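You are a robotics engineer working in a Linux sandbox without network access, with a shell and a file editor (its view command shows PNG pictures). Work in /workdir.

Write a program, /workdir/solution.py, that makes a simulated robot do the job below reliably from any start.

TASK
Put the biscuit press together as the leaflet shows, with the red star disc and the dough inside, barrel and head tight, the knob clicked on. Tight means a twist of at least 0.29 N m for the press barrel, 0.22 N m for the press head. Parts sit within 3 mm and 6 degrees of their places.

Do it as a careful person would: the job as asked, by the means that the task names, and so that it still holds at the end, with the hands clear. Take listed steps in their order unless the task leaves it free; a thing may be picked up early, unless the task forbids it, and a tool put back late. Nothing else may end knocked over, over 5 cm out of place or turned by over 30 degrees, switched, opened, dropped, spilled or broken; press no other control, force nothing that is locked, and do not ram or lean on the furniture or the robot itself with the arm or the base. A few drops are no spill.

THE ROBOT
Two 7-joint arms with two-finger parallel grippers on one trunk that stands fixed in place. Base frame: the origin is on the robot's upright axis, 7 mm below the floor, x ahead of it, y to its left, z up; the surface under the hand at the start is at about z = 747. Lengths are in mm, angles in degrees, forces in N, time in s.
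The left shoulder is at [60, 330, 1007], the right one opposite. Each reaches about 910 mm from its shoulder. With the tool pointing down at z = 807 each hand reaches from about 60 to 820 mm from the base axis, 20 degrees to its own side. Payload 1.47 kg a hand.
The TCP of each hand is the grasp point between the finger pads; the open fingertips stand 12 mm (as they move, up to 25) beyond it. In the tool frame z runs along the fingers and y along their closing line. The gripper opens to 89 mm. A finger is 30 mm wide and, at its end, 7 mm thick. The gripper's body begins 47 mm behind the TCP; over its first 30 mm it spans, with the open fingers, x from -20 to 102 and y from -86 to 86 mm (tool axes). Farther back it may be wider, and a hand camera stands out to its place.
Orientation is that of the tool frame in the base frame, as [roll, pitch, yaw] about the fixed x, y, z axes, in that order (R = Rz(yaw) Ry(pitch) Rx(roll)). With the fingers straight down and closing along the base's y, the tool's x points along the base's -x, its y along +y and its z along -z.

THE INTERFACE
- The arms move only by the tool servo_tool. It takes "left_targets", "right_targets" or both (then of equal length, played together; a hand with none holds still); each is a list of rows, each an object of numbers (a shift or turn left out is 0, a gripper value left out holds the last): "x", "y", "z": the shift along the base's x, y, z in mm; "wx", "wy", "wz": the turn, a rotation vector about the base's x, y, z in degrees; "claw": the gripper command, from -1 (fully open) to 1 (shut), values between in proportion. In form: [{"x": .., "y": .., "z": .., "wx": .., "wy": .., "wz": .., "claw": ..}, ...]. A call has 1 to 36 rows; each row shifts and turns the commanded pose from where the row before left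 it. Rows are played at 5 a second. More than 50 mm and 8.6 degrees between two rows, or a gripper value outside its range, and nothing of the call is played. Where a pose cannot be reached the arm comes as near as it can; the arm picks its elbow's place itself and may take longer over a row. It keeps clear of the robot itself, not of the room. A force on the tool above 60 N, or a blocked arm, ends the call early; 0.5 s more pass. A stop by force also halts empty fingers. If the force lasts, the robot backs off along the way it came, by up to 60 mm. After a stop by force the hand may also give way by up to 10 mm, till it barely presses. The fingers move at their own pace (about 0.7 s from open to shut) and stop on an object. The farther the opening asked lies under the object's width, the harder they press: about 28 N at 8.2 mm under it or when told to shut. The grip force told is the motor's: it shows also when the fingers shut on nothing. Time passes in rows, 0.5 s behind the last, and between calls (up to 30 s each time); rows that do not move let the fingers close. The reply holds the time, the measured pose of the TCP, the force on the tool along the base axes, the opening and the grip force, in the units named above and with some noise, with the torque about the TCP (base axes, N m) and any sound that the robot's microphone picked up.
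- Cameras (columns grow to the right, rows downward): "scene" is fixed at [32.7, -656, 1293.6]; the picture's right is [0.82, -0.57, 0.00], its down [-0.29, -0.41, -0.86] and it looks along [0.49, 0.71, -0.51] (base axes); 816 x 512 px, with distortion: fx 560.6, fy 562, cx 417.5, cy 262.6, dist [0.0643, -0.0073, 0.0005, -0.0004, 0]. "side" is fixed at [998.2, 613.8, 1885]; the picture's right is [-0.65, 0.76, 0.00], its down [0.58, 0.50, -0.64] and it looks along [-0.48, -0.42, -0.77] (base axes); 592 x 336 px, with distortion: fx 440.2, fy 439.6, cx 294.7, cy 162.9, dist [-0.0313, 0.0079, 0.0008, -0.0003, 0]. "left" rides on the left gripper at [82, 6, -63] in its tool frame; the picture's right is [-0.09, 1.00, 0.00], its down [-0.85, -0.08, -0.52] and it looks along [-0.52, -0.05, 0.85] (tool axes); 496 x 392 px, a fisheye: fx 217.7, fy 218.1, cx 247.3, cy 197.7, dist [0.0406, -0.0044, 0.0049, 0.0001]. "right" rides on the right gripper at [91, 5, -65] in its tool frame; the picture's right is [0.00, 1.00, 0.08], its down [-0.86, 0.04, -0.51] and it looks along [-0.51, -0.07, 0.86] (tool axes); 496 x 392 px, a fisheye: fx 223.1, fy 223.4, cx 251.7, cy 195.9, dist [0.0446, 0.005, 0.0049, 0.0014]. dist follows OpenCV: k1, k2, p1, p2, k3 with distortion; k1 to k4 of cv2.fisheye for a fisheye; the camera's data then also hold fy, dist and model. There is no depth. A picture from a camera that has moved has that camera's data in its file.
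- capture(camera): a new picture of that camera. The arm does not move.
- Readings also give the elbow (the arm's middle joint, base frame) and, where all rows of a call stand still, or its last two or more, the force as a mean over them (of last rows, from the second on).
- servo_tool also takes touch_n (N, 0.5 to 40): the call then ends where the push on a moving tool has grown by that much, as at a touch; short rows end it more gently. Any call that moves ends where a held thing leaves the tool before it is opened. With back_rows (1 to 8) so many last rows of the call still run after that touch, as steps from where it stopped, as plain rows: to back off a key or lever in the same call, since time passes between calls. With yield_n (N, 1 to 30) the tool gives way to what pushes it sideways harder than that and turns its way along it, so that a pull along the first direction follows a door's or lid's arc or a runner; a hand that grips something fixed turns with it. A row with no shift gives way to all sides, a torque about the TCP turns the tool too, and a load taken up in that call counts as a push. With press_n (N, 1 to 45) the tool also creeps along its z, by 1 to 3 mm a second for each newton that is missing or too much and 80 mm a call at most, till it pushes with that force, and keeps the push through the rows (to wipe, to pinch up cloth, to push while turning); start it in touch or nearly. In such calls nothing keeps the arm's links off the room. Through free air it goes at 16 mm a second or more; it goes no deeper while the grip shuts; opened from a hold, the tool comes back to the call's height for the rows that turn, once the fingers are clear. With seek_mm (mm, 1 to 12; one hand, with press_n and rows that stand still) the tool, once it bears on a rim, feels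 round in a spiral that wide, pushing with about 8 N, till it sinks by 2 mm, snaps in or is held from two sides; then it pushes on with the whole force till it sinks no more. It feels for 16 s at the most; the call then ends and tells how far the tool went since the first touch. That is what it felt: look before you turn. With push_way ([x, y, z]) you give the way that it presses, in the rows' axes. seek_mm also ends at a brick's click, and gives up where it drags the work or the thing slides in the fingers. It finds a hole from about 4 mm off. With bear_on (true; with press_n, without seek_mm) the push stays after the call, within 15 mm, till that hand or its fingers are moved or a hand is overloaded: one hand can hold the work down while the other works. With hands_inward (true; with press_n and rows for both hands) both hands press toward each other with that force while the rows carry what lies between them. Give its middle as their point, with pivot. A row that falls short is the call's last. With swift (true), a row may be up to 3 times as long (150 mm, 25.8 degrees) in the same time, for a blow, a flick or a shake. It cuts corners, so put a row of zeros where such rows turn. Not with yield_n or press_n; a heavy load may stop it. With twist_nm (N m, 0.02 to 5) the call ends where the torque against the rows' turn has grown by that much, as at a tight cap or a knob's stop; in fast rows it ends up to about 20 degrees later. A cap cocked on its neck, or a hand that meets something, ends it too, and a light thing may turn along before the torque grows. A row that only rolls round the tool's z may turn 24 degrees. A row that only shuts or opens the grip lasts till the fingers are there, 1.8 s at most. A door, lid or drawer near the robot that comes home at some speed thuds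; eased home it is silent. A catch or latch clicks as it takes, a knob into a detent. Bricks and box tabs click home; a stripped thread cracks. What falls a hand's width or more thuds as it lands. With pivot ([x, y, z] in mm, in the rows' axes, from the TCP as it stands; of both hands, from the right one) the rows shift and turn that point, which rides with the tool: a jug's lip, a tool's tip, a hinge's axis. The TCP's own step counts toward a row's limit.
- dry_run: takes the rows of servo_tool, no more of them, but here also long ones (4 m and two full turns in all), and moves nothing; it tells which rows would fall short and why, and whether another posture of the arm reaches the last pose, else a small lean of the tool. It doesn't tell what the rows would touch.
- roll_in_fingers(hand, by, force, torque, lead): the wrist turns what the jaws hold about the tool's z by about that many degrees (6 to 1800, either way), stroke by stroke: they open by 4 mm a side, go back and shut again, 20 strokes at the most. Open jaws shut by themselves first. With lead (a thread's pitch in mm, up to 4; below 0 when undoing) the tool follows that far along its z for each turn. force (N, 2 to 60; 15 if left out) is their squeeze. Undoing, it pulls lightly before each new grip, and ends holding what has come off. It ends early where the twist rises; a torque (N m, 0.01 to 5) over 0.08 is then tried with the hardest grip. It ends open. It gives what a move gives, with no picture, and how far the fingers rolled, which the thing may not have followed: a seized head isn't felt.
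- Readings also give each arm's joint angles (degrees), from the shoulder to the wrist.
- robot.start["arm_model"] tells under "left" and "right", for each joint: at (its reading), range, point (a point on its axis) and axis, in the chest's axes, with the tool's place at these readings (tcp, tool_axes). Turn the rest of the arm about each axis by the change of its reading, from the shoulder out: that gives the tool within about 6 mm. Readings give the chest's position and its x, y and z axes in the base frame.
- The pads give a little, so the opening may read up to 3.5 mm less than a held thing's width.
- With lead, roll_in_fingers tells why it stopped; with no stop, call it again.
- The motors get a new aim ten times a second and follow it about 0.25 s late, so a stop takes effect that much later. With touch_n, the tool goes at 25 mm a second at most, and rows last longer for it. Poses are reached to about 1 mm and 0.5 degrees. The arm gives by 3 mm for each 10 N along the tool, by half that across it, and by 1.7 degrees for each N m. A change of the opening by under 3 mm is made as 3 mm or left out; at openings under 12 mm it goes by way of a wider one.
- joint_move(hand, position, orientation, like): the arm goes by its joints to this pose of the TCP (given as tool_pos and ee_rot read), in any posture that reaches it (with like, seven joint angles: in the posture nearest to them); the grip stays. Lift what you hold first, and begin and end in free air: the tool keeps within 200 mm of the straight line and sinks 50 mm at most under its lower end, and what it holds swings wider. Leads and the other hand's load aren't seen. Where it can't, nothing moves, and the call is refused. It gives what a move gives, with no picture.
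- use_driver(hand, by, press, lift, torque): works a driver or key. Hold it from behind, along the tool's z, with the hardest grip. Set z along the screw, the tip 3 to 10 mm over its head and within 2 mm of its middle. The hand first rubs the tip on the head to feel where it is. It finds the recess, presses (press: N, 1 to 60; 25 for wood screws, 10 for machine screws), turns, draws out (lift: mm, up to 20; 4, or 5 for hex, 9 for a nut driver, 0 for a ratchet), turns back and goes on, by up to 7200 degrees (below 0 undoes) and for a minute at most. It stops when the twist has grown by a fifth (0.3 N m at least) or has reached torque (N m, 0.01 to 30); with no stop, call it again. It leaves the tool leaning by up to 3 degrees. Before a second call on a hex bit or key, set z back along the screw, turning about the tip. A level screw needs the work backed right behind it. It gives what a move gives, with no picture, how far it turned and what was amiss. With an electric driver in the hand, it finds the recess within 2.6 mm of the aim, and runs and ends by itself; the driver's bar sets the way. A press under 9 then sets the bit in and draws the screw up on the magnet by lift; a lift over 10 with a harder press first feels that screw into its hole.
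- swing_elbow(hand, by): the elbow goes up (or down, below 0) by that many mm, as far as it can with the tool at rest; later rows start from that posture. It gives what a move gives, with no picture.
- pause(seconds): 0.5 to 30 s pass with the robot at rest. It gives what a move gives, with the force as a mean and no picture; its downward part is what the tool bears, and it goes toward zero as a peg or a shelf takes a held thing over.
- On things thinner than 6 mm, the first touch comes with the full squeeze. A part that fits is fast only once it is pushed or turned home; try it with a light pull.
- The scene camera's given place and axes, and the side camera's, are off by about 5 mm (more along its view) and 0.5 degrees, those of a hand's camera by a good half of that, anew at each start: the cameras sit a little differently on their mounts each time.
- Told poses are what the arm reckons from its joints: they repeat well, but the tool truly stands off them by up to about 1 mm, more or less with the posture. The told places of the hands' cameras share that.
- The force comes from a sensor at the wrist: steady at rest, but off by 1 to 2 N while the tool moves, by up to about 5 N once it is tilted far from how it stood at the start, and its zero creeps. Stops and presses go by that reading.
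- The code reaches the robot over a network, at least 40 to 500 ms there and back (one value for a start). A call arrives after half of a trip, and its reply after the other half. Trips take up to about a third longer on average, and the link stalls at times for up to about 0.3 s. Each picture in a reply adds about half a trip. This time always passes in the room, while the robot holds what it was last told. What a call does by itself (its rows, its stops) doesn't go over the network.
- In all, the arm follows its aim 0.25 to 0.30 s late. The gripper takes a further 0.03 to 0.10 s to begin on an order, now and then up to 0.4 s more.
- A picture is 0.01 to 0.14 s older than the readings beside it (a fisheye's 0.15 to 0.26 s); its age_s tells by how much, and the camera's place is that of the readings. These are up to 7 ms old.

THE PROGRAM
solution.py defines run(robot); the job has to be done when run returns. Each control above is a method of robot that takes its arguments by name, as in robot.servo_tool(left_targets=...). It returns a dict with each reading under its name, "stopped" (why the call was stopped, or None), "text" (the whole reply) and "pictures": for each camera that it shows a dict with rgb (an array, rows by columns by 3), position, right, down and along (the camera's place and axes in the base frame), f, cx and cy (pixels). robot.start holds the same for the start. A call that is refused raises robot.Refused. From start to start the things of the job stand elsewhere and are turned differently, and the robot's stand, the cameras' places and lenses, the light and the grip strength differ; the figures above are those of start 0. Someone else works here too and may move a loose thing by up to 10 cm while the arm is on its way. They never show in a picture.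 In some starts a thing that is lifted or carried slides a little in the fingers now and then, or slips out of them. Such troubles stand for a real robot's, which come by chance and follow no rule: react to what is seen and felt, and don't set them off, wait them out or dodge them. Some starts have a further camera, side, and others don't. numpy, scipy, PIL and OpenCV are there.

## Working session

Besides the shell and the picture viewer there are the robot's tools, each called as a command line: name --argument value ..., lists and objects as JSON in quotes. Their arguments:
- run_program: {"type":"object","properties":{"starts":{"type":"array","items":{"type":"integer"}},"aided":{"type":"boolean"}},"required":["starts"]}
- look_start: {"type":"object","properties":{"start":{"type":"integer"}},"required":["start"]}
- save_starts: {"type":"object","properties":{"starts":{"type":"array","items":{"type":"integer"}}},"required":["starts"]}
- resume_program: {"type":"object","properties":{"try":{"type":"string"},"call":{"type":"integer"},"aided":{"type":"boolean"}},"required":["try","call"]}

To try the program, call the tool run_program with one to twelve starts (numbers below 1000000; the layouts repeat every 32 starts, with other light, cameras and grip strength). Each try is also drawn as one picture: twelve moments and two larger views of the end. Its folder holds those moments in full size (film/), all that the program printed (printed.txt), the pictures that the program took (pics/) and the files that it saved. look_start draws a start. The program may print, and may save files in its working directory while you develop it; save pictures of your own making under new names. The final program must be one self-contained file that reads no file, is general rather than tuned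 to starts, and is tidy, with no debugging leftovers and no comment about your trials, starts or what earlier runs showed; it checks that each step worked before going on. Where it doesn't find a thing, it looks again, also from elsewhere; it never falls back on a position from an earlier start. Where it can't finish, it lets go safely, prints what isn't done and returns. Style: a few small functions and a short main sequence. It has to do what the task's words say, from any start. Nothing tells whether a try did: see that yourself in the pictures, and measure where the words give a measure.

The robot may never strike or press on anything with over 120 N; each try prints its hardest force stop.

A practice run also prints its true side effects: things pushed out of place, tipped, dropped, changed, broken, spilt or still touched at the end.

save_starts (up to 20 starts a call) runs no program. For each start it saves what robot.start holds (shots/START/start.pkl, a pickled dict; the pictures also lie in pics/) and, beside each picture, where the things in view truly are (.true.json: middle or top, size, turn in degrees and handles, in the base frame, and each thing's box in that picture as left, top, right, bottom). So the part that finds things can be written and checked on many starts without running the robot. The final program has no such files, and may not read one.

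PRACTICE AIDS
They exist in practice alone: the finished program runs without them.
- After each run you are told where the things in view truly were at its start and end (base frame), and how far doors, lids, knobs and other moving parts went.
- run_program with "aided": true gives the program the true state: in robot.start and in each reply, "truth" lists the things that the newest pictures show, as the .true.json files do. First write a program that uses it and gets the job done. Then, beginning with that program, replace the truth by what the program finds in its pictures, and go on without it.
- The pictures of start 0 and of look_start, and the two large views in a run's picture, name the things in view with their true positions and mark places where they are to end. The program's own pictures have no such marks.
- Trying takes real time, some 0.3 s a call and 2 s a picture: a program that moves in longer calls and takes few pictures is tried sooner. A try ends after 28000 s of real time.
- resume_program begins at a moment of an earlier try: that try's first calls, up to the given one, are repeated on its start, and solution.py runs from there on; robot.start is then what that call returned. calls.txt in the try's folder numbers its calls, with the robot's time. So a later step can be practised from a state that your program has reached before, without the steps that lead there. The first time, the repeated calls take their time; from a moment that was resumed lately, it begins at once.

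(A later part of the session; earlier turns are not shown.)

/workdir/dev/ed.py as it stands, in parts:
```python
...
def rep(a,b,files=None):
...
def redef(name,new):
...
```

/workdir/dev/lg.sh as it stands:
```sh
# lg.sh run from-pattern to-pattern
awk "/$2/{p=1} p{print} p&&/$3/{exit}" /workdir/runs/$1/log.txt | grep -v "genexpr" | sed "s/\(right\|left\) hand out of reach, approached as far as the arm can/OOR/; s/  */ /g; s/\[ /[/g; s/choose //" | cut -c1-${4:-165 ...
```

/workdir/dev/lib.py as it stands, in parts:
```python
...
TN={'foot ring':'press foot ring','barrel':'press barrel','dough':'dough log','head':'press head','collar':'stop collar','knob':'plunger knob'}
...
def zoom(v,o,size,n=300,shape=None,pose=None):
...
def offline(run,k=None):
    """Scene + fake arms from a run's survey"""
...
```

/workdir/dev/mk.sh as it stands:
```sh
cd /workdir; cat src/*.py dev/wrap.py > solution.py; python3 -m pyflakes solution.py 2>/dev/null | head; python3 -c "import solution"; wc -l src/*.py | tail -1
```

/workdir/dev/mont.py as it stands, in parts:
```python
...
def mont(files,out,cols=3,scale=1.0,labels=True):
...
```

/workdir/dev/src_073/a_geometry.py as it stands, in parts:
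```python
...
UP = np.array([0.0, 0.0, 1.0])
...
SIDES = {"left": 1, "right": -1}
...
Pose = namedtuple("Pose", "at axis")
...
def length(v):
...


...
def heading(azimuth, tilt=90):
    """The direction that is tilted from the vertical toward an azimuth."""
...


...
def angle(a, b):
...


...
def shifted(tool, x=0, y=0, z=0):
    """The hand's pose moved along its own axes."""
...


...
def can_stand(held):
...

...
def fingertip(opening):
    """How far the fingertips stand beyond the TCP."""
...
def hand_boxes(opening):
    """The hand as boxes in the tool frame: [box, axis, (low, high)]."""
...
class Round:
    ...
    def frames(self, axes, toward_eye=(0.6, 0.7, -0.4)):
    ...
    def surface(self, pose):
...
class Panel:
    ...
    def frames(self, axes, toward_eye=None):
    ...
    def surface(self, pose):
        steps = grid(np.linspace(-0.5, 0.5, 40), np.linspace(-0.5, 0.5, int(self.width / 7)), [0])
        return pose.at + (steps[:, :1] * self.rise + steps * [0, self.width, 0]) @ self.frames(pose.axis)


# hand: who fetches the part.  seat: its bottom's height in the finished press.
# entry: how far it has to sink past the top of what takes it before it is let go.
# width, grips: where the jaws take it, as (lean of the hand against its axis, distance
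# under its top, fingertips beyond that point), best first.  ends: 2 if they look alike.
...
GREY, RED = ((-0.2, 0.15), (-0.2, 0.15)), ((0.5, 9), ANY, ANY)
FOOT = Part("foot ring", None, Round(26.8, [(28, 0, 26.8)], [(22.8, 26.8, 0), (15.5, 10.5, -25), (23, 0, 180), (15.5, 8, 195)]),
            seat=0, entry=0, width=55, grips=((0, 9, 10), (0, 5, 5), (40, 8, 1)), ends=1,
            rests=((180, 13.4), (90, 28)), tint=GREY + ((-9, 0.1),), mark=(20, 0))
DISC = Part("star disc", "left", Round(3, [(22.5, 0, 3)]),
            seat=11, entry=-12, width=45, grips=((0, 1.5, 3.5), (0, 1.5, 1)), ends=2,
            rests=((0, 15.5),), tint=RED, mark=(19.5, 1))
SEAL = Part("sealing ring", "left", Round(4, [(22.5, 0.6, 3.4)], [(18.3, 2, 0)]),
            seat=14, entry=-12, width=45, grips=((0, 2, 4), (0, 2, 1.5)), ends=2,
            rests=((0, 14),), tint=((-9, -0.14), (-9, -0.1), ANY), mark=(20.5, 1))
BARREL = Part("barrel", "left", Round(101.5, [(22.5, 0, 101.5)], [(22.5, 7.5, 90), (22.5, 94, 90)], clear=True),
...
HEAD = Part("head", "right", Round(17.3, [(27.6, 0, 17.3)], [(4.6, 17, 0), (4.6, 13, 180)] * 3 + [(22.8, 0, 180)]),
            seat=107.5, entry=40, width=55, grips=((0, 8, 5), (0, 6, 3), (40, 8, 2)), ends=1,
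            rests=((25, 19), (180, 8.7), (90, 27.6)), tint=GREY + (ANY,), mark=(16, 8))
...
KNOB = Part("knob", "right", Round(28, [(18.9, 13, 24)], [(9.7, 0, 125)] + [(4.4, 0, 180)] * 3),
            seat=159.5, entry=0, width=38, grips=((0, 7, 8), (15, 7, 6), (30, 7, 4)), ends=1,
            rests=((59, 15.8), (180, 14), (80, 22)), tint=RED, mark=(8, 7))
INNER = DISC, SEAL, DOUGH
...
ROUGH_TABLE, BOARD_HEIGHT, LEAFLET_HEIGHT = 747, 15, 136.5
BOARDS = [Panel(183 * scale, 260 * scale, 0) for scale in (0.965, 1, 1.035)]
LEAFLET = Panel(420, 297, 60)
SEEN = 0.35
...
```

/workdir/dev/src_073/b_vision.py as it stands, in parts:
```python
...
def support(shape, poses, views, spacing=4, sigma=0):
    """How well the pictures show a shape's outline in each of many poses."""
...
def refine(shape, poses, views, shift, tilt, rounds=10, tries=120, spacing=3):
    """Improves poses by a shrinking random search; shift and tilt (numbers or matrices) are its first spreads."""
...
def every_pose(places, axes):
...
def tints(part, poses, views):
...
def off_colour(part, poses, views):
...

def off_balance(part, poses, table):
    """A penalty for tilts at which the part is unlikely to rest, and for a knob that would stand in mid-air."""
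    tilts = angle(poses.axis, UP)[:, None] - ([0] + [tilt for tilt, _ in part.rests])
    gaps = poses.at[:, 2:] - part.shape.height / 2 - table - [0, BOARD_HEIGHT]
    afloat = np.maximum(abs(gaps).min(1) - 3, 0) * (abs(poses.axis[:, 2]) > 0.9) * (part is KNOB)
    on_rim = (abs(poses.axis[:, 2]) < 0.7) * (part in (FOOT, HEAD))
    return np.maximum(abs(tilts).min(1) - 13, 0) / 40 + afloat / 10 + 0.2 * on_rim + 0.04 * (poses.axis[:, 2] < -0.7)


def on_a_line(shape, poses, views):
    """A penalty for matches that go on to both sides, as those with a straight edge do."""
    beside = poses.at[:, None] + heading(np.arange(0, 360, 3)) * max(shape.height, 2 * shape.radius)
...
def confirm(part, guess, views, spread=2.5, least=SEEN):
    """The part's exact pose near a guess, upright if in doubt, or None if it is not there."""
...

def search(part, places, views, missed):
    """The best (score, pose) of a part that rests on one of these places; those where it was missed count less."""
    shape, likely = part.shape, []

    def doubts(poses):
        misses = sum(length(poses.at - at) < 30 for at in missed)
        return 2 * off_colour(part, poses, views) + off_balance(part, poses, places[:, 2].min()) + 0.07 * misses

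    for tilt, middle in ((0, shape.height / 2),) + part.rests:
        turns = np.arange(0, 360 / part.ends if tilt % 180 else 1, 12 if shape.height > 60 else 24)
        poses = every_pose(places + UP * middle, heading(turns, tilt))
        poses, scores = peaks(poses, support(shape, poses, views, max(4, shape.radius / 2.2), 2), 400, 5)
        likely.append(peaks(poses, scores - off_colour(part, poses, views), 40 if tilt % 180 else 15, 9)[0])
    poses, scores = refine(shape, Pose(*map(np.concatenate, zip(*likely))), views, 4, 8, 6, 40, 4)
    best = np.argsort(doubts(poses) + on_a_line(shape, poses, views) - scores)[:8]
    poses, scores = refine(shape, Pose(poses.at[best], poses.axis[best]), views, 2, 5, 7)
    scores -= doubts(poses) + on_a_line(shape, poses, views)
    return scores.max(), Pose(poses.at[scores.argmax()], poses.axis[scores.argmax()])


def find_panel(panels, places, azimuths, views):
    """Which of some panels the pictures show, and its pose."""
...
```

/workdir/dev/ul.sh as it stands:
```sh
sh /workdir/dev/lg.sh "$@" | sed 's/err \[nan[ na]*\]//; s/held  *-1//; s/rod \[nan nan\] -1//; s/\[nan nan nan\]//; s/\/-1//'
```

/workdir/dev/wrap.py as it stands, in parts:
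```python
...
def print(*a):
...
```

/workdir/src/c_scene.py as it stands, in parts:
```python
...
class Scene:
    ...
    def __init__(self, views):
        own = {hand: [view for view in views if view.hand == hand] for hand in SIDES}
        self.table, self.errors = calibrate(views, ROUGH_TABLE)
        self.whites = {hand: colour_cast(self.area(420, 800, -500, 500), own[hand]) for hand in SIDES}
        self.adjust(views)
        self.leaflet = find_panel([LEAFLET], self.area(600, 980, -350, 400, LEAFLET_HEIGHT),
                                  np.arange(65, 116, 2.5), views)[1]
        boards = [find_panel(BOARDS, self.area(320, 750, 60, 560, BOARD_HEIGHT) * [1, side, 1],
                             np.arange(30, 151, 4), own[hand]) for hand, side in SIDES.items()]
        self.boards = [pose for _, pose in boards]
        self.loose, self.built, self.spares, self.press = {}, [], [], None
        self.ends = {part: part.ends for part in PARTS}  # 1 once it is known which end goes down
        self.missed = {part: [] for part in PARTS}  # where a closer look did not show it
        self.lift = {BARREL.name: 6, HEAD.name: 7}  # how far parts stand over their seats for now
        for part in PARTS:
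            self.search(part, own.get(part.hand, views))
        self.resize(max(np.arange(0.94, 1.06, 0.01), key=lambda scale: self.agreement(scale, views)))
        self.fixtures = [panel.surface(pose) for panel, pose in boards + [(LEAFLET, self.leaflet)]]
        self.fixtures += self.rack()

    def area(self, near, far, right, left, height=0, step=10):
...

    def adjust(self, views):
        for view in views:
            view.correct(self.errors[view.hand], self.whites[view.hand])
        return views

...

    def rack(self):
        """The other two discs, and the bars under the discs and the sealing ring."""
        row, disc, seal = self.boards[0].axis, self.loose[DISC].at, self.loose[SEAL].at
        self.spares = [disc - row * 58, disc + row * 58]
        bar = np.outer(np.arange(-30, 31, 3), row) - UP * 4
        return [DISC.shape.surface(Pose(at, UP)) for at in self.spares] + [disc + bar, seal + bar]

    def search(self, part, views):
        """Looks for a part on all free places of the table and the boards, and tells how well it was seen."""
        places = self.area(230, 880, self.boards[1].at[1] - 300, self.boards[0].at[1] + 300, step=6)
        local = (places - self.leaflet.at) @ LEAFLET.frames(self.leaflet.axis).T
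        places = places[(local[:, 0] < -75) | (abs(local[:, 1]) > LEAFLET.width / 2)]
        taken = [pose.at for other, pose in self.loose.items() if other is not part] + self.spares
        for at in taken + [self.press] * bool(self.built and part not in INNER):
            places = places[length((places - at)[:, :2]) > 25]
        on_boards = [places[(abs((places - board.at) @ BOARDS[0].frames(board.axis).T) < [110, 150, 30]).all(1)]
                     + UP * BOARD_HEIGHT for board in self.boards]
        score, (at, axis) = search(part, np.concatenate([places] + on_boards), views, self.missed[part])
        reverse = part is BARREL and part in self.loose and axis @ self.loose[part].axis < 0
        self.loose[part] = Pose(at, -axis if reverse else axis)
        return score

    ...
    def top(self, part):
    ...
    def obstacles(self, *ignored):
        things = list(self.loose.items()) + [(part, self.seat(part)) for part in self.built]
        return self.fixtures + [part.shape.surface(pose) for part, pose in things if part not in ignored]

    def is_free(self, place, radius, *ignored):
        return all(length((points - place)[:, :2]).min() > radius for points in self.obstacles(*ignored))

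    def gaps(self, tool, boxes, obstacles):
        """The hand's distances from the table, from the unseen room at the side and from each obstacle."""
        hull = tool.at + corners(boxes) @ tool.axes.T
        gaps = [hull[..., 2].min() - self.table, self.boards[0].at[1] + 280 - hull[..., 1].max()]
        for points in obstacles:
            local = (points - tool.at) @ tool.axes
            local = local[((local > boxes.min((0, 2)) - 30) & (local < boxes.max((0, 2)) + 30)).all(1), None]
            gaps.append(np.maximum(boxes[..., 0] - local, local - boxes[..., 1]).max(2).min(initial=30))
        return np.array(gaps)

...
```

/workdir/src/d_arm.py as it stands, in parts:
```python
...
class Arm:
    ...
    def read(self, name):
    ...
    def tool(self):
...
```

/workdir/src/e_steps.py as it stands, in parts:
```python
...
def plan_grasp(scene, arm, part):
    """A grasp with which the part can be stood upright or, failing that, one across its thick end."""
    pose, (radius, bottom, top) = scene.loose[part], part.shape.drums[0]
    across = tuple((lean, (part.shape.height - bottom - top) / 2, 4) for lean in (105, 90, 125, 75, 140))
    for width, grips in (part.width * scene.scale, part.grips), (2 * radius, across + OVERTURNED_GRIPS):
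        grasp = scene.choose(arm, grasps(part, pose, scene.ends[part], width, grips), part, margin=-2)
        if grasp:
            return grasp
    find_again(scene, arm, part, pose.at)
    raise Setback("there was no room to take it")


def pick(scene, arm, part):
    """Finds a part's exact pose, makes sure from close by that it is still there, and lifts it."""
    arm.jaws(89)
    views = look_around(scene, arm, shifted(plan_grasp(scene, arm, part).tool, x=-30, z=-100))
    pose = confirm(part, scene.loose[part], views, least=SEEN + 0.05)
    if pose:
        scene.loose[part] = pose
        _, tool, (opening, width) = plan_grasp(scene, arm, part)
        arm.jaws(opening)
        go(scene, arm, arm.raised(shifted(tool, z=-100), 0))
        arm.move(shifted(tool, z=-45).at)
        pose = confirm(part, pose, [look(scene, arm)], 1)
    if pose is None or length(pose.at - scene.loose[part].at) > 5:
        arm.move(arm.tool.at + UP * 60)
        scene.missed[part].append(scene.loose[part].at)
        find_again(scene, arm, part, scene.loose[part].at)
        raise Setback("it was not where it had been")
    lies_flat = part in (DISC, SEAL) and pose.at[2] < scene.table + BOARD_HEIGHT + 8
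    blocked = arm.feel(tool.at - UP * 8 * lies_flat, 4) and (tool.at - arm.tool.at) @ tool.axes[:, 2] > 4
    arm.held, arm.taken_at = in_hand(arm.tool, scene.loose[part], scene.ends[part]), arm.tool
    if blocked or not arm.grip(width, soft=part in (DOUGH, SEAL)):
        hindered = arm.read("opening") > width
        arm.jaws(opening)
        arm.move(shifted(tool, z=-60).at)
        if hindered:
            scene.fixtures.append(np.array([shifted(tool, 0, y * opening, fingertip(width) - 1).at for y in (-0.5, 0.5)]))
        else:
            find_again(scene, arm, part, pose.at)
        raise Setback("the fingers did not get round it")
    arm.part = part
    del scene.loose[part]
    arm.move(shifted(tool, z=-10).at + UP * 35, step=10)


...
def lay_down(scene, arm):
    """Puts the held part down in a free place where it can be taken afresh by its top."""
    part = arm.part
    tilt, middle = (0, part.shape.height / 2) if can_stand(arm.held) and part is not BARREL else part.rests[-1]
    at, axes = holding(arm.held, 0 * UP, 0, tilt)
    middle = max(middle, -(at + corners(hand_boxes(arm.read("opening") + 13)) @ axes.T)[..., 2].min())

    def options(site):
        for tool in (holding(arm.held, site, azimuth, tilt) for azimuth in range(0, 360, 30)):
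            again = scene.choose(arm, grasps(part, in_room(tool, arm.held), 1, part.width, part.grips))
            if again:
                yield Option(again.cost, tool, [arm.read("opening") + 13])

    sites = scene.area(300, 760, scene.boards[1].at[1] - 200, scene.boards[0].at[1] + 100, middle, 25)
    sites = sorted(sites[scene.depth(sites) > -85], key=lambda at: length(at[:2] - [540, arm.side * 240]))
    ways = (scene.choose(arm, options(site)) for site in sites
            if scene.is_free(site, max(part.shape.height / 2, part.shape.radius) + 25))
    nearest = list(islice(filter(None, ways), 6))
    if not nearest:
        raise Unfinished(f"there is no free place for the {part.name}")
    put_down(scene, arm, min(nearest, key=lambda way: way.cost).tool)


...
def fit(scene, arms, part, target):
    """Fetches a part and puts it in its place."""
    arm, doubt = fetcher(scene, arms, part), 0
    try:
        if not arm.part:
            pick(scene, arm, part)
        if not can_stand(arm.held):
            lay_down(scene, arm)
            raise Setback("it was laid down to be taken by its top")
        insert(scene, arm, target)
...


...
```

```bash
cd /workdir && cp -r src dev/src_077 && cat > dev/p22.py <<'EOF'
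from ed import *
# boards as solids
rep('''        return pose.at + (steps[:, :1] * self.rise + steps * [0, self.width, 0]) @ self.frames(pose.axis)
''','''        return pose.at + (steps[:, :1] * self.rise + steps * [0, self.width, 0]) @ self.frames(pose.axis)

    def covers(self, pose, points, margin):
        local = (points - pose.at) @ self.frames(pose.axis).T
        return (abs(local[..., :2]) < np.array([self.rise[0], self.width]) / 2 + margin).all(-1)
''')
rep('''        boards = [find_panel(BOARDS, self.area(320, 750, 60, 560, BOARD_HEIGHT) * [1, side, 1],
                             np.arange(30, 151, 4), own[hand]) for hand, side in SIDES.items()]
        self.boards = [pose for _, pose in boards]
        self.loose, self.built, self.spares, self.press = {}, [], [], None
''','''        self.panels = [find_panel(BOARDS, self.area(320, 750, 60, 560, BOARD_HEIGHT) * [1, side, 1],
                                  np.arange(30, 151, 4), own[hand]) for hand, side in SIDES.items()]
        self.boards = [pose for _, pose in self.panels]
        self.loose, self.built, self.spares, self.press = {}, [], [], None
        self.bumps = []  # where the fingers met something unseen
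''')
rep('''            self.search(part, own.get(part.hand, views))
''','''            self.search(part, own.get(part.hand, views))
            self.spares = [self.loose[DISC].at + self.boards[0].axis * step for step in (-58, 58)]
''')
rep('''        self.fixtures = [panel.surface(pose) for panel, pose in boards + [(LEAFLET, self.leaflet)]]
        self.fixtures += self.rack()
''','''        tops = [panel.surface(pose) for panel, pose in self.panels]
        self.fixtures = [top[~self.on_board(top, -3)] for top in tops] + [LEAFLET.surface(self.leaflet)] + self.rack()
''')
rep('''    def adjust(self, views):''','''    def on_board(self, points, margin=0):
        return np.any([panel.covers(pose, points, margin) for panel, pose in self.panels], 0)

    def adjust(self, views):''')
redef('rack','''    def rack(self):
        """The two spare discs, and the bars under the discs and the sealing ring."""
        bar = np.outer(np.arange(-30, 31, 3), self.boards[0].axis) - UP * 4
        return [DISC.shape.surface(Pose(at, UP)) for at in self.spares] + [self.loose[part].at + bar for part in (DISC, SEAL)]
''')
rep('''        for at in taken + [self.press] * bool(self.built and part not in INNER):
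            places = places[length((places - at)[:, :2]) > 25]
        on_boards = [places[(abs((places - board.at) @ BOARDS[0].frames(board.axis).T) < [110, 150, 30]).all(1)]
                     + UP * BOARD_HEIGHT for board in self.boards]
        score, (at, axis) = search(part, np.concatenate([places] + on_boards), views, self.missed[part])
''','''        taken += [self.press] * bool(self.built and part not in INNER)
        places = places[crowding(places, taken, 25) == 0]
        places = np.r_[places, places[self.on_board(places, 20)] + UP * BOARD_HEIGHT]
        score, (at, axis) = search(part, places, views, self.missed[part], taken)
''')
rep('''def search(part, places, views, missed):
    """The best (score, pose) of a part that rests on one of these places; those where it was missed count less."""''',
'''def crowding(places, others, reach):
    """How many other places lie near each place, as seen from above."""
    return (length((places[:, None] - np.reshape(others, (-1, 3)))[..., :2]) < reach).sum(1)


def search(part, places, views, missed, taken):
    """The best (score, pose) of a part that rests on one of these places; those where it was missed count less."""''')
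rep('''        misses = sum(length(poses.at - at) < 30 for at in missed)
        return 2 * off_colour(part, poses, views) + off_balance(part, poses, places[:, 2].min()) + 0.07 * misses
''','''        unlikely = 0.07 * crowding(poses.at, missed, 30) + 0.5 * crowding(poses.at, taken, 15)
        return 2 * off_colour(part, poses, views) + off_balance(part, poses, places[:, 2].min()) + unlikely
''')
redef('is_free','''    def is_free(self, place, radius, *ignored):
        return not self.on_board(place) and not crowding(place[None], np.concatenate(self.obstacles(*ignored)), radius)[0]
''')
rep('''        """The hand's distances from the table, from the unseen room at the side and from each obstacle."""''',
'''        """The hand's distances from the table or board, from the unseen room at the side and from each obstacle."""''')
rep('''        gaps = [hull[..., 2].min() - self.table, self.boards[0].at[1] + 280 - hull[..., 1].max()]
''','''        ground = self.table + BOARD_HEIGHT * self.on_board(hull, -2)
        gaps = [(hull[..., 2] - ground).min(), self.boards[0].at[1] + 280 - hull[..., 1].max()]
''')
rep('''        return self.fixtures + [part.shape''','''        return self.fixtures + self.bumps + [part.shape''')
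rep('''            scene.fixtures.append(np.array([shifted(tool, 0, y * opening, fingertip(width) - 1).at for y in (-0.5, 0.5)]))
''','''            scene.bumps.append(tool.at + hand_boxes(opening)[[0, 3]].mean(2) @ tool.axes.T)
''')
rep('''    arm.part = part
    del scene.loose[part]
''','''    arm.part, scene.bumps = part, []
    del scene.loose[part]
''')
rep('''            return grasp
    find_again''','''            return grasp
    scene.bumps = []
    find_again''')
# thin parts on edge
rep('''rests=((0, 15.5),), tint=RED''','''rests=((0, 15.5), (75, 22), (45, 17)), tint=RED''')
rep('''rests=((0, 14),), tint''','''rests=((0, 14), (75, 22), (45, 17)), tint''')
rep('''(abs(poses.axis[:, 2]) < 0.7) * (part in (FOOT, HEAD))''','''(abs(poses.axis[:, 2]) < 0.7) * (part in (FOOT, HEAD, DISC, SEAL))''')
redef('can_stand','''def can_stand(part, held):
    return angle(held.axis, -UP) < min(max(part.grips)[0] + 30, 70)
''')
rep('''can_stand(arm.held) and part''','''can_stand(part, arm.held) and part''')
rep('''not can_stand(arm.held)''','''not can_stand(part, arm.held)''')
rep('''    pose = confirm(part, scene.loose[part], views, least=SEEN + 0.05)
    if pose:
''','''    pose = confirm(part, scene.loose[part], views, least=SEEN + 0.05)
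    if pose and part.tint is RED and off_colour(part, every_pose([pose.at], [pose.axis]), views)[0] > 0.2:
        pose = None
    if pose:
''')
EOF
cd dev && python3 p22.py && sh mk.sh; grep -h "see pick" ../runs/0[5-7]*/log.txt | grep -E "star disc|knob" | awk '{for(i=1;i<=NF;i++) if($i=="oc") print $(i+1)}' | sort -n | uniq -c | tail -30
```

```text
 1533 total
    463 0.00
      1 0.16
      1 0.28
      2 0.29
      3 0.30
      3 0.32
      2 0.33
      4 0.34
      4 0.35
      3 0.36
      4 0.37
      2 0.38
      1 0.39
      1 0.42
      1 0.45
```

```bash
cd /workdir && grep "see pick" runs/0[5-7]*/log.txt | grep -E "star disc|knob" | grep -v "oc 0.00" | cut -d: -f1 | uniq -c; grep "see pick" runs/0[5-7]*/log.txt | grep -E "star disc|knob" | grep "oc 0.16"; cat dev/t29.py | head -30; ls runs/*/rec.pkl | wc -l; df -h /workdir | tail -1
```

```text
      3 runs/052_start93/log.txt
      5 runs/069_start133/log.txt
     24 runs/077_start165/log.txt
runs/052_start93/log.txt: 254 461   see pick star disc s 0.87 oc 0.16 d [1.8 0.4 1.8] err [2.2 0.9 2.8] tilt 0/91
# survey misses: parts whose first pick was UNSEEN, or survey error > 10 in aided runs
import re,glob,numpy as np
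n=0
for f in sorted(glob.glob('/workdir/runs/0[567]*/log.txt')):
    t=open(f).read()
    if 'scene table' not in t: continue
    n+=1
    for m in re.finditer(r'^ +\d+ +\d+ +([a-z ]+) \[(.*?)\] \[(.*?)\] tilt (\d+)',t,re.M):
        e=np.linalg.norm(np.array(m[3].split(),float))
        if e>8: print(f.split('/')[-2],m[1],m[2],'%.0f'%e,m[4])
print(n)
154
/dev/vda        252G   18G   64G  22% /
```

```bash
cd /workdir && sed -i 's/views)\[0\] > 0.2:/views)[0] > 0.15:/' src/e_steps.py && sh dev/mk.sh && cat > dev/t30.py <<'EOF'
import lib
from lib import *
for run in sys.argv[1:]:
    t=time.time()
    S,A,T,V=offline(run,5); globals().update({k:v for k,v in vars(lib).items() if not k.startswith('__')})
    out=[]
    for p,q in S.loose.items():
        tr=T.get(TN.get(p.name,p.name))
        out.append('%s %s t%.0f'%(p.name[:4],'%.0f'%length(q.at-tr['centre']) if tr else q.at.round(),angle(q.axis,UP)))
    print(run,'%.0fs'%(time.time()-t),'; '.join(out),flush=True)
EOF
cd dev && (timeout 550 python3 t30.py 077_start165 076_start155 076_start149 063_start84 063_start81 > /tmp/a.txt 2>&1 & timeout 550 python3 t30.py 076_start150 076_start163 063_start96 063_start116 063_start99 > /tmp/b.txt 2>&1; wait; cat /tmp/a.txt /tmp/b.txt); python3 t29.py
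```

```text
 1533 total
<function run at 0x7fbb42391300> 63s star [455. 481. 773.] t2; knob [ 492. -281.  770.] t9; seal [521. 411. 771.] t3; doug [546. 531. 785.] t1; foot [403.  42. 755.] t2; head [ 338. -314.  765.] t5; coll [ 400. -269.  764.] t2; plun [ 596. -116.  793.] t0; barr [573. 252. 765.] t90
<function run at 0x7fbb422a3420> 113s star 1 t10; knob 2 t8; seal 1 t5; doug 2 t1; foot 2 t2; head 2 t8; coll 1 t4; plun 3 t1; barr 4 t78
<function run at 0x7fbb4229dee0> 64s star 1 t2; knob 2 t9; seal 1 t6; doug 2 t1; foot 2 t2; head 4 t17; coll 2 t3; plun 1 t0; barr 1 t102
<function run at 0x7fbb422087c0> 76s star 2 t6; knob 2 t179; seal 2 t5; doug 1 t0; foot 4 t0; head 1 t0; coll 1 t2; plun 1 t0; barr 3 t90
<function run at 0x7fbb4220b060> 70s star 1 t2; knob 1 t9; seal 2 t1; doug 1 t0; foot 0 t1; head 146 t27; coll 1 t0; plun 207 t89; barr 1 t90
<function run at 0x7f5a20391300> 65s star 1 t1; knob 2 t9; seal 1 t1; doug 2 t1; foot 3 t3; head 2 t0; coll 2 t1; plun 3 t1; barr 3 t90
<function run at 0x7f5a202df420> 116s star 1 t7; knob 2 t7; seal 0 t6; doug 1 t1; foot 2 t3; head 2 t4; coll 0 t5; plun 3 t97; barr 2 t90
<function run at 0x7f5a202d5ee0> 66s star 1 t5; knob 2 t4; seal 1 t3; doug 1 t91; foot 1 t2; head 1 t0; coll 2 t1; plun 1 t0; barr 1 t91
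<function run at 0x7f5a203107c0> 70s star 1 t6; knob 2 t61; seal 2 t1; doug 0 t0; foot 2 t1; head 1 t2; coll 2 t3; plun 2 t0; barr 1 t89
<function run at 0x7f5a20313060> 75s star 1 t2; knob 2 t3; seal 2 t6; doug 1 t1; foot 2 t2; head 3 t4; coll 1 t5; plun 2 t98; barr 3 t90
052_start67 head  365.8 -446.7  762.2 262 104
063_start81 head  552.5 -423.2  756.2 273 96
076_start155 head 488.4 -50.7 760.3 483 173
113
```

```bash
cd /workdir && cat > dev/t31.py <<'EOF'
import lib
from lib import *
rn=sys.argv[1]
S,A,T,V=offline(rn,5); globals().update({k:v for k,v in vars(lib).items() if not k.startswith('__')})
tr=T['press head']; print({k:tr[k] for k in('centre','tilt','yaw')},S.table,S.scale,S.loose[HEAD],T['plunger']['centre'])
R=[v for v in V if v.hand=='right']
c=np.array(tr['centre'],float)
P,s=refine(HEAD.shape,every_pose([c],heading(np.arange(0,360,30),tr['tilt'])),R,2,6)
k=s.argmax(); p=Pose(P.at[k:k+1],P.axis[k:k+1]); q=every_pose([S.loose[HEAD].at],[S.loose[HEAD].axis])
for x in p,q: print(x,angle(x.axis,UP),'s %.2f oc %.2f ob %.2f line %.2f coarse %.2f'%(support(HEAD.shape,x,R,2)[0],off_colour(HEAD,x,R)[0],off_balance(HEAD,x,S.table)[0],on_a_line(HEAD.shape,x,R)[0],support(HEAD.shape,x,R,12.5,2)[0]),tints(HEAD,x,R)*100)
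ims=[zoom(v,c,110,240) for v in R]+[zoom(v,q.at[0],110,240,HEAD.shape,S.loose[HEAD]) for v in R[:4]]
mont(ims,'/workdir/v/%s.png'%sys.argv[2],4)
EOF
cd dev && (python3 t31.py 063_start81 a > /tmp/a.txt 2>&1 & python3 t31.py 052_start67 b > /tmp/b.txt 2>&1; wait; cat /tmp/a.txt /tmp/b.txt)
```

```text
{'centre': [285.0, -367.0, 752.0], 'tilt': 29, 'yaw': 139.0} 731.3281859503604 1.01 Pose(at=array([ 321.9, -223.2,  734.3]), axis=array([-0.3,  0.2,  0.9])) [319.0, -222.0, 783.0]
Pose(at=array([[ 285.7, -366.3,  751.4]]), axis=array([[-0.5, -0. ,  0.9]])) [29.1] s 0.53 oc 0.00 ob 0.00 line 0.18 coarse 0.20 [[-15.1 -15.7  -1.7]]
Pose(at=array([[ 321.9, -223.2,  734.3]]), axis=array([[-0.3,  0.2,  0.9]])) [20.9] s 0.38 oc 0.00 ob 0.00 line 0.02 coarse 0.12 [[-11.4  -7.9  49.6]]
{'centre': [578.0, -294.0, 742.0], 'tilt': 0, 'yaw': -42.0} 733.6316529480847 0.96 Pose(at=array([ 579.1, -295.2,  739.2]), axis=array([0.1, 0.1, 1. ])) [788.0, -188.0, 746.0]
Pose(at=array([[ 579.4, -295.3,  740.3]]), axis=array([[-0. ,  0.1,  1. ]])) [7.7] s 0.69 oc 0.00 ob 0.00 line 0.05 coarse 0.29 [[ -3.7  -3.2 -26.5]]
Pose(at=array([[ 579.1, -295.2,  739.2]]), axis=array([[0.1, 0.1, 1. ]])) [4.6] s 0.68 oc 0.00 ob 0.00 line 0.04 coarse 0.29 [[ -3.7  -3.5 -26.4]]
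```

View /workdir/v/a.png

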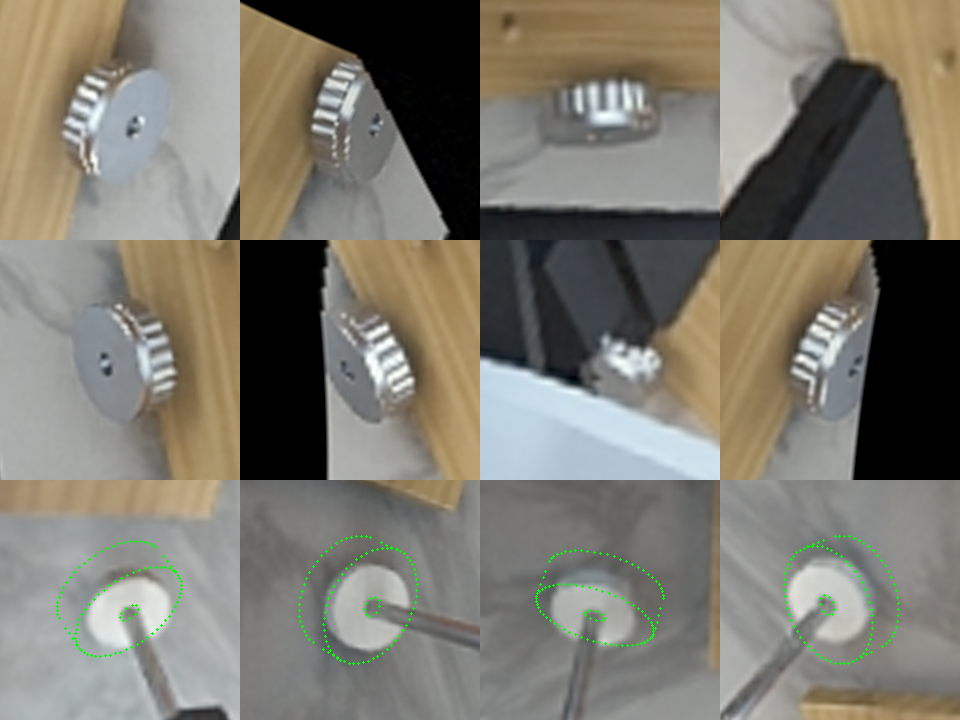

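```bash
cd /workdir && cat > dev/p23.py <<'EOF'
from ed import *
redef('off_balance','''def off_balance(part, poses, table):
    """A penalty for tilts at which the part is unlikely to rest, for poses sunk into the table,
    and for a knob that would stand in mid-air."""
    heights, rise = poses.at[:, 2] - table, poses.axis[:, 2]
    tilts = angle(poses.axis, UP)[:, None] - ([0] + [tilt for tilt, _ in part.rests])
    lowest = np.min([z * rise - r * length(poses.axis[:, :2]) for r, z, *_ in part.shape.rims], 0) + heights
    afloat = np.minimum(abs(lowest), abs(lowest - BOARD_HEIGHT)) * (abs(rise) > 0.9) * (part is KNOB)
    on_rim = (abs(rise) < 0.7) * (part in (FOOT, HEAD, DISC, SEAL))
    excess = (abs(tilts).min(1) - 13) / 40, (afloat - 3) / 10, (-lowest - 7) / 30
    return np.maximum(excess, 0).sum(0) + 0.2 * on_rim + 0.04 * (rise < -0.7)
''')
rep('''        taken = [pose.at for other, pose in self.loose.items() if other is not part] + self.spares
        taken += [self.press] * bool(self.built and part not in INNER)
''','''        taken = self.spares + [self.press] * bool(self.built and part not in INNER)
        if len(self.missed[part]) < 3:  # else another part may have been mistaken for it
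            taken += [pose.at for other, pose in self.loose.items() if other is not part]
''')
EOF
cd dev && python3 - <<'EOF'
from lib import *
for t in (0,10,20,160,170,180):
    a=heading(0,t); print(t,min(z*a[2]-r*abs(a[0]) for r,z,*_ in KNOB.shape.rims),KNOB.shape.height/2)
EOF
```

```text
0 -14.0 14.0
10 -15.471695865540136 14.0
20 -16.473292081261704 14.0
160 -15.861106916714224 14.0
170 -13.13002808802706 14.0
180 -10.000000000000002 14.0
```

```bash
cd /workdir && python3 - <<'EOF'
s=open('dev/p23.py').read()
s=s.replace("afloat = np.minimum(abs(lowest), abs(lowest - BOARD_HEIGHT)) * (abs(rise) > 0.9) * (part is KNOB)","afloat = abs(heights[:, None] - part.shape.height / 2 - [0, BOARD_HEIGHT]).min(1) * (abs(rise) > 0.9) * (part is KNOB)")
open('dev/p23.py','w').write(s)
EOF
cd dev && python3 p23.py && sh mk.sh && sed -i 's/for run in/for rn in/; s/offline(run/offline(rn/; s/print(run/print(rn/' t30.py && (timeout 560 python3 t30.py 063_start81 076_start155 052_start67 052_start87 052_start94 052_start80 > /tmp/a.txt 2>&1 & timeout 560 python3 t30.py 052_start90 052_start91 052_start95 051_start82 050_start68 063_start84 > /tmp/b.txt 2>&1; wait; cat /tmp/a.txt /tmp/b.txt)
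```

```text
 1537 total
063_start81 76s star 1 t1; knob 1 t10; seal 2 t1; doug 1 t0; foot 0 t2; head 282 t41; coll 1 t0; plun 1 t1; barr 1 t90
076_start155 69s star 1 t10; knob 2 t8; seal 1 t5; doug 2 t1; foot 2 t2; head 2 t8; coll 1 t4; plun 4 t1; barr 4 t78
052_start67 74s star 1 t10; knob 1 t6; seal 1 t5; doug 1 t1; foot 2 t2; head 3 t4; coll 2 t5; plun 3 t99; barr 6 t88
052_start87 71s star 1 t0; knob 1 t4; seal 1 t3; doug 2 t90; foot 1 t3; head 1 t33; coll 2 t3; plun 3 t1; barr 1 t90
052_start94 81s star 1 t5; knob 1 t8; seal 1 t1; doug 2 t92; foot 1 t1; head 1 t1; coll 0 t2; plun 3 t0; barr 1 t90
052_start80 75s star 1 t3; knob 1 t4; seal 2 t1; doug 1 t1; foot 0 t1; head 0 t21; coll 1 t2; plun 1 t0; barr 2 t101
052_start90 80s star 1 t5; knob 1 t2; seal 2 t2; doug 2 t1; foot 2 t2; head 1 t21; coll 1 t0; plun 1 t1; barr 1 t89
052_start91 76s star 1 t11; knob 1 t7; seal 0 t7; doug 1 t1; foot 2 t2; head 1 t6; coll 1 t4; plun 2 t0; barr 3 t77
052_start95 70s star 0 t5; knob 1 t3; seal 1 t4; doug 1 t1; foot 2 t1; head 1 t30; coll 1 t2; plun 1 t0; barr 3 t79
051_start82 85s star 1 t3; knob 2 t2; seal 1 t3; doug 1 t0; foot 2 t1; head 1 t25; coll 0 t1; plun 1 t0; barr 1 t90
050_start68 72s star 1 t4; knob 1 t6; seal 2 t1; doug 1 t0; foot 1 t2; head 2 t28; coll 1 t2; plun 1 t0; barr 5 t97
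063_start84 74s star 2 t6; knob 2 t178; seal 2 t2; doug 1 t0; foot 4 t0; head 1 t0; coll 1 t2; plun 1 t0; barr 3 t90
```

```bash
cd /workdir && cat dev/b8.py | head -60; grep -n "PRINT" runs/077_start172/log.txt | head -8; sh dev/ul.sh 077_start172 "slipped" "did not get round" | cut -c1-220 | head -40; grep -n "PRINT" runs/077_start165/log.txt | head -4
```

```text
def _run(robot):
    readings = dict(robot.start)
    arms = {hand: Arm(robot, hand, readings) for hand in SIDES}
    left, right = arms.values()
    left.other, right.other = right, left
    right.park()
    scene = Scene(left.survey() + right.survey())
    persist('foot', lambda: stand_foot(scene, arms))
    for part in DISC, SEAL:
        for k in range(4):
            log('=====', part.name, k)
            try:
                pick(scene, left, part); lay_down(scene, left)
            except Slipped as e:
                print(e); scene.loose[part] = Pose(left.tool.at, UP); find_again(scene, left, part, left.tool.at)
            except Setback as e: print(e)
        persist(part.name, lambda: fit(scene, arms, part, FOOT))
86: 308 499 PRINT The barrel took a twist of 0.45 N m.
92: 328 528 PRINT put the dough in: the fingers did not get round it
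98: 343 547 PRINT put the dough in: the fingers did not get round it
104: 360 569 PRINT put the dough in: the fingers did not get round it
110: 375 589 PRINT put the dough in: the fingers did not get round it
116: 391 610 PRINT put the dough in: the fingers did not get round it
123: 404 632 PRINT put the dough in: the hand met something on its way
135: 423 656 PRINT put the dough in: the fingers did not get round it
20:  98 172 PRINT put the star disc in: the fingers did not get round it
42: 136 238 PRINT put the star disc in: it did not fit that way
47: 215 342 PRINT put the star disc in: it was not where it had been
66: 326 498 PRINT put the star disc in: it was not in its place
```

run_program --starts '[165,172]' --aided true

```text
start 165: the program ran to its end; ended at 1160 s after 736 calls; force stops 1, the hardest at 60 N; side effects: none; picture: runs/078_start165/film.png
truly, at the start (base frame, mm): press foot ring middle [402.0, 42.0, 754.0], turned -135.0 degrees; star disc middle [455.0, 481.0, 772.0], turned 71.0 degrees; sealing ring middle [521.0, 412.0, 770.0], turned 69.0 degrees; dough log middle [547.0, 532.0, 784.0], turned 130.0 degrees; plunger middle [596.0, -117.0, 793.0], turned 41.0 degrees; stop collar middle [400.0, -269.0, 764.0], turned 106.0 degrees; press barrel middle [574.0, 252.0, 764.0], turned -169.0 degrees; press head middle [338.0, -314.0, 765.0], turned 17.0 degrees; plunger knob middle [492.0, -282.0, 771.0], turned -88.0 degrees; plunger stand middle [457.0, -237.0, 753.0], turned -79.0 degrees; diamond disc middle [435.0, 428.0, 772.0], turned -109.0 degrees; biscuit press leaflet middle [790.0, 27.0, 873.0], turned -93.0 degrees; disc stand middle [537.0, 454.0, 755.0], turned -109.0 degrees; flower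 disc middle [472.0, 537.0, 772.0], turned -109.0 degrees
truly, at the end (base frame, mm): press foot ring middle [406.0, 34.0, 754.0], turned -127.0 degrees; star disc middle [406.0, 34.0, 754.0], turned 75.0 degrees; sealing ring middle [406.0, 34.0, 757.0], turned 73.0 degrees; dough log middle [405.0, 33.0, 782.0], turned 132.0 degrees; plunger middle [407.0, 34.0, 862.0], turned 69.0 degrees; stop collar middle [406.0, 34.0, 877.0], turned 104.0 degrees; press barrel middle [406.0, 34.0, 811.0], turned -45.0 degrees; press head middle [406.0, 34.0, 860.0], turned -83.0 degrees; plunger knob middle [406.0, 34.0, 918.0], turned -87.0 degrees; diamond disc middle [435.0, 428.0, 772.0], turned -109.0 degrees; flower disc middle [472.0, 537.0, 772.0], turned -109.0 degrees; plunger stand middle [457.0, -237.0, 753.0], turned -79.0 degrees; disc stand middle [537.0, 454.0, 755.0], turned -109.0 degrees
The barrel took a twist of 0.46 N m.
the plunger: it slipped from the fingers
put the plunger in: it was not in its place
The head took a twist of 0.35 N m.
The press is put together.

start 172: the program ran to its end; ended at 1150 s after 722 calls; force stops 0; side effects: none; picture: runs/078_start172/film.png
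truly, at the start (base frame, mm): press foot ring middle [507.0, -23.0, 750.0], turned 30.0 degrees; star disc middle [381.0, 294.0, 767.0], turned -107.0 degrees; sealing ring middle [472.0, 253.0, 765.0], turned 129.0 degrees; dough log middle [545.0, 430.0, 753.0], turned 96.0 degrees; plunger middle [395.0, -222.0, 802.0], turned 28.0 degrees; stop collar middle [334.0, -210.0, 759.0], turned 89.0 degrees; press barrel middle [592.0, 322.0, 774.0], turned -97.0 degrees; press head middle [468.0, -416.0, 745.0], turned 63.0 degrees; plunger knob middle [345.0, -410.0, 750.0], turned -37.0 degrees; diamond disc middle [390.0, 237.0, 767.0], turned -83.0 degrees; plunger stand middle [432.0, -288.0, 749.0], turned -91.0 degrees; disc stand middle [471.0, 307.0, 751.0], turned -83.0 degrees; flower disc middle [375.0, 355.0, 767.0], turned -83.0 degrees; biscuit press leaflet middle [765.0, -132.0, 869.0], turned -82.0 degrees
truly, at the end (base frame, mm): press foot ring middle [513.0, -29.0, 750.0], turned 31.0 degrees; star disc middle [513.0, -28.0, 749.0], turned -123.0 degrees; sealing ring middle [513.0, -29.0, 753.0], turned 109.0 degrees; dough log middle [513.0, -29.0, 777.0], turned 43.0 degrees; plunger middle [513.0, -29.0, 853.0], turned 28.0 degrees; stop collar middle [513.0, -30.0, 868.0], turned 87.0 degrees; press barrel middle [513.0, -29.0, 804.0], turned -90.0 degrees; press head middle [513.0, -29.0, 852.0], turned -74.0 degrees; plunger knob middle [513.0, -29.0, 907.0], turned -22.0 degrees; flower disc middle [375.0, 355.0, 767.0], turned -83.0 degrees; diamond disc middle [390.0, 237.0, 767.0], turned -83.0 degrees; plunger stand middle [432.0, -288.0, 749.0], turned -91.0 degrees; disc stand middle [471.0, 307.0, 751.0], turned -83.0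 degrees
The barrel took a twist of 0.46 N m.
put the dough in: it was laid down to be taken by its top
The head took a twist of 0.45 N m.
The press is put together.
```

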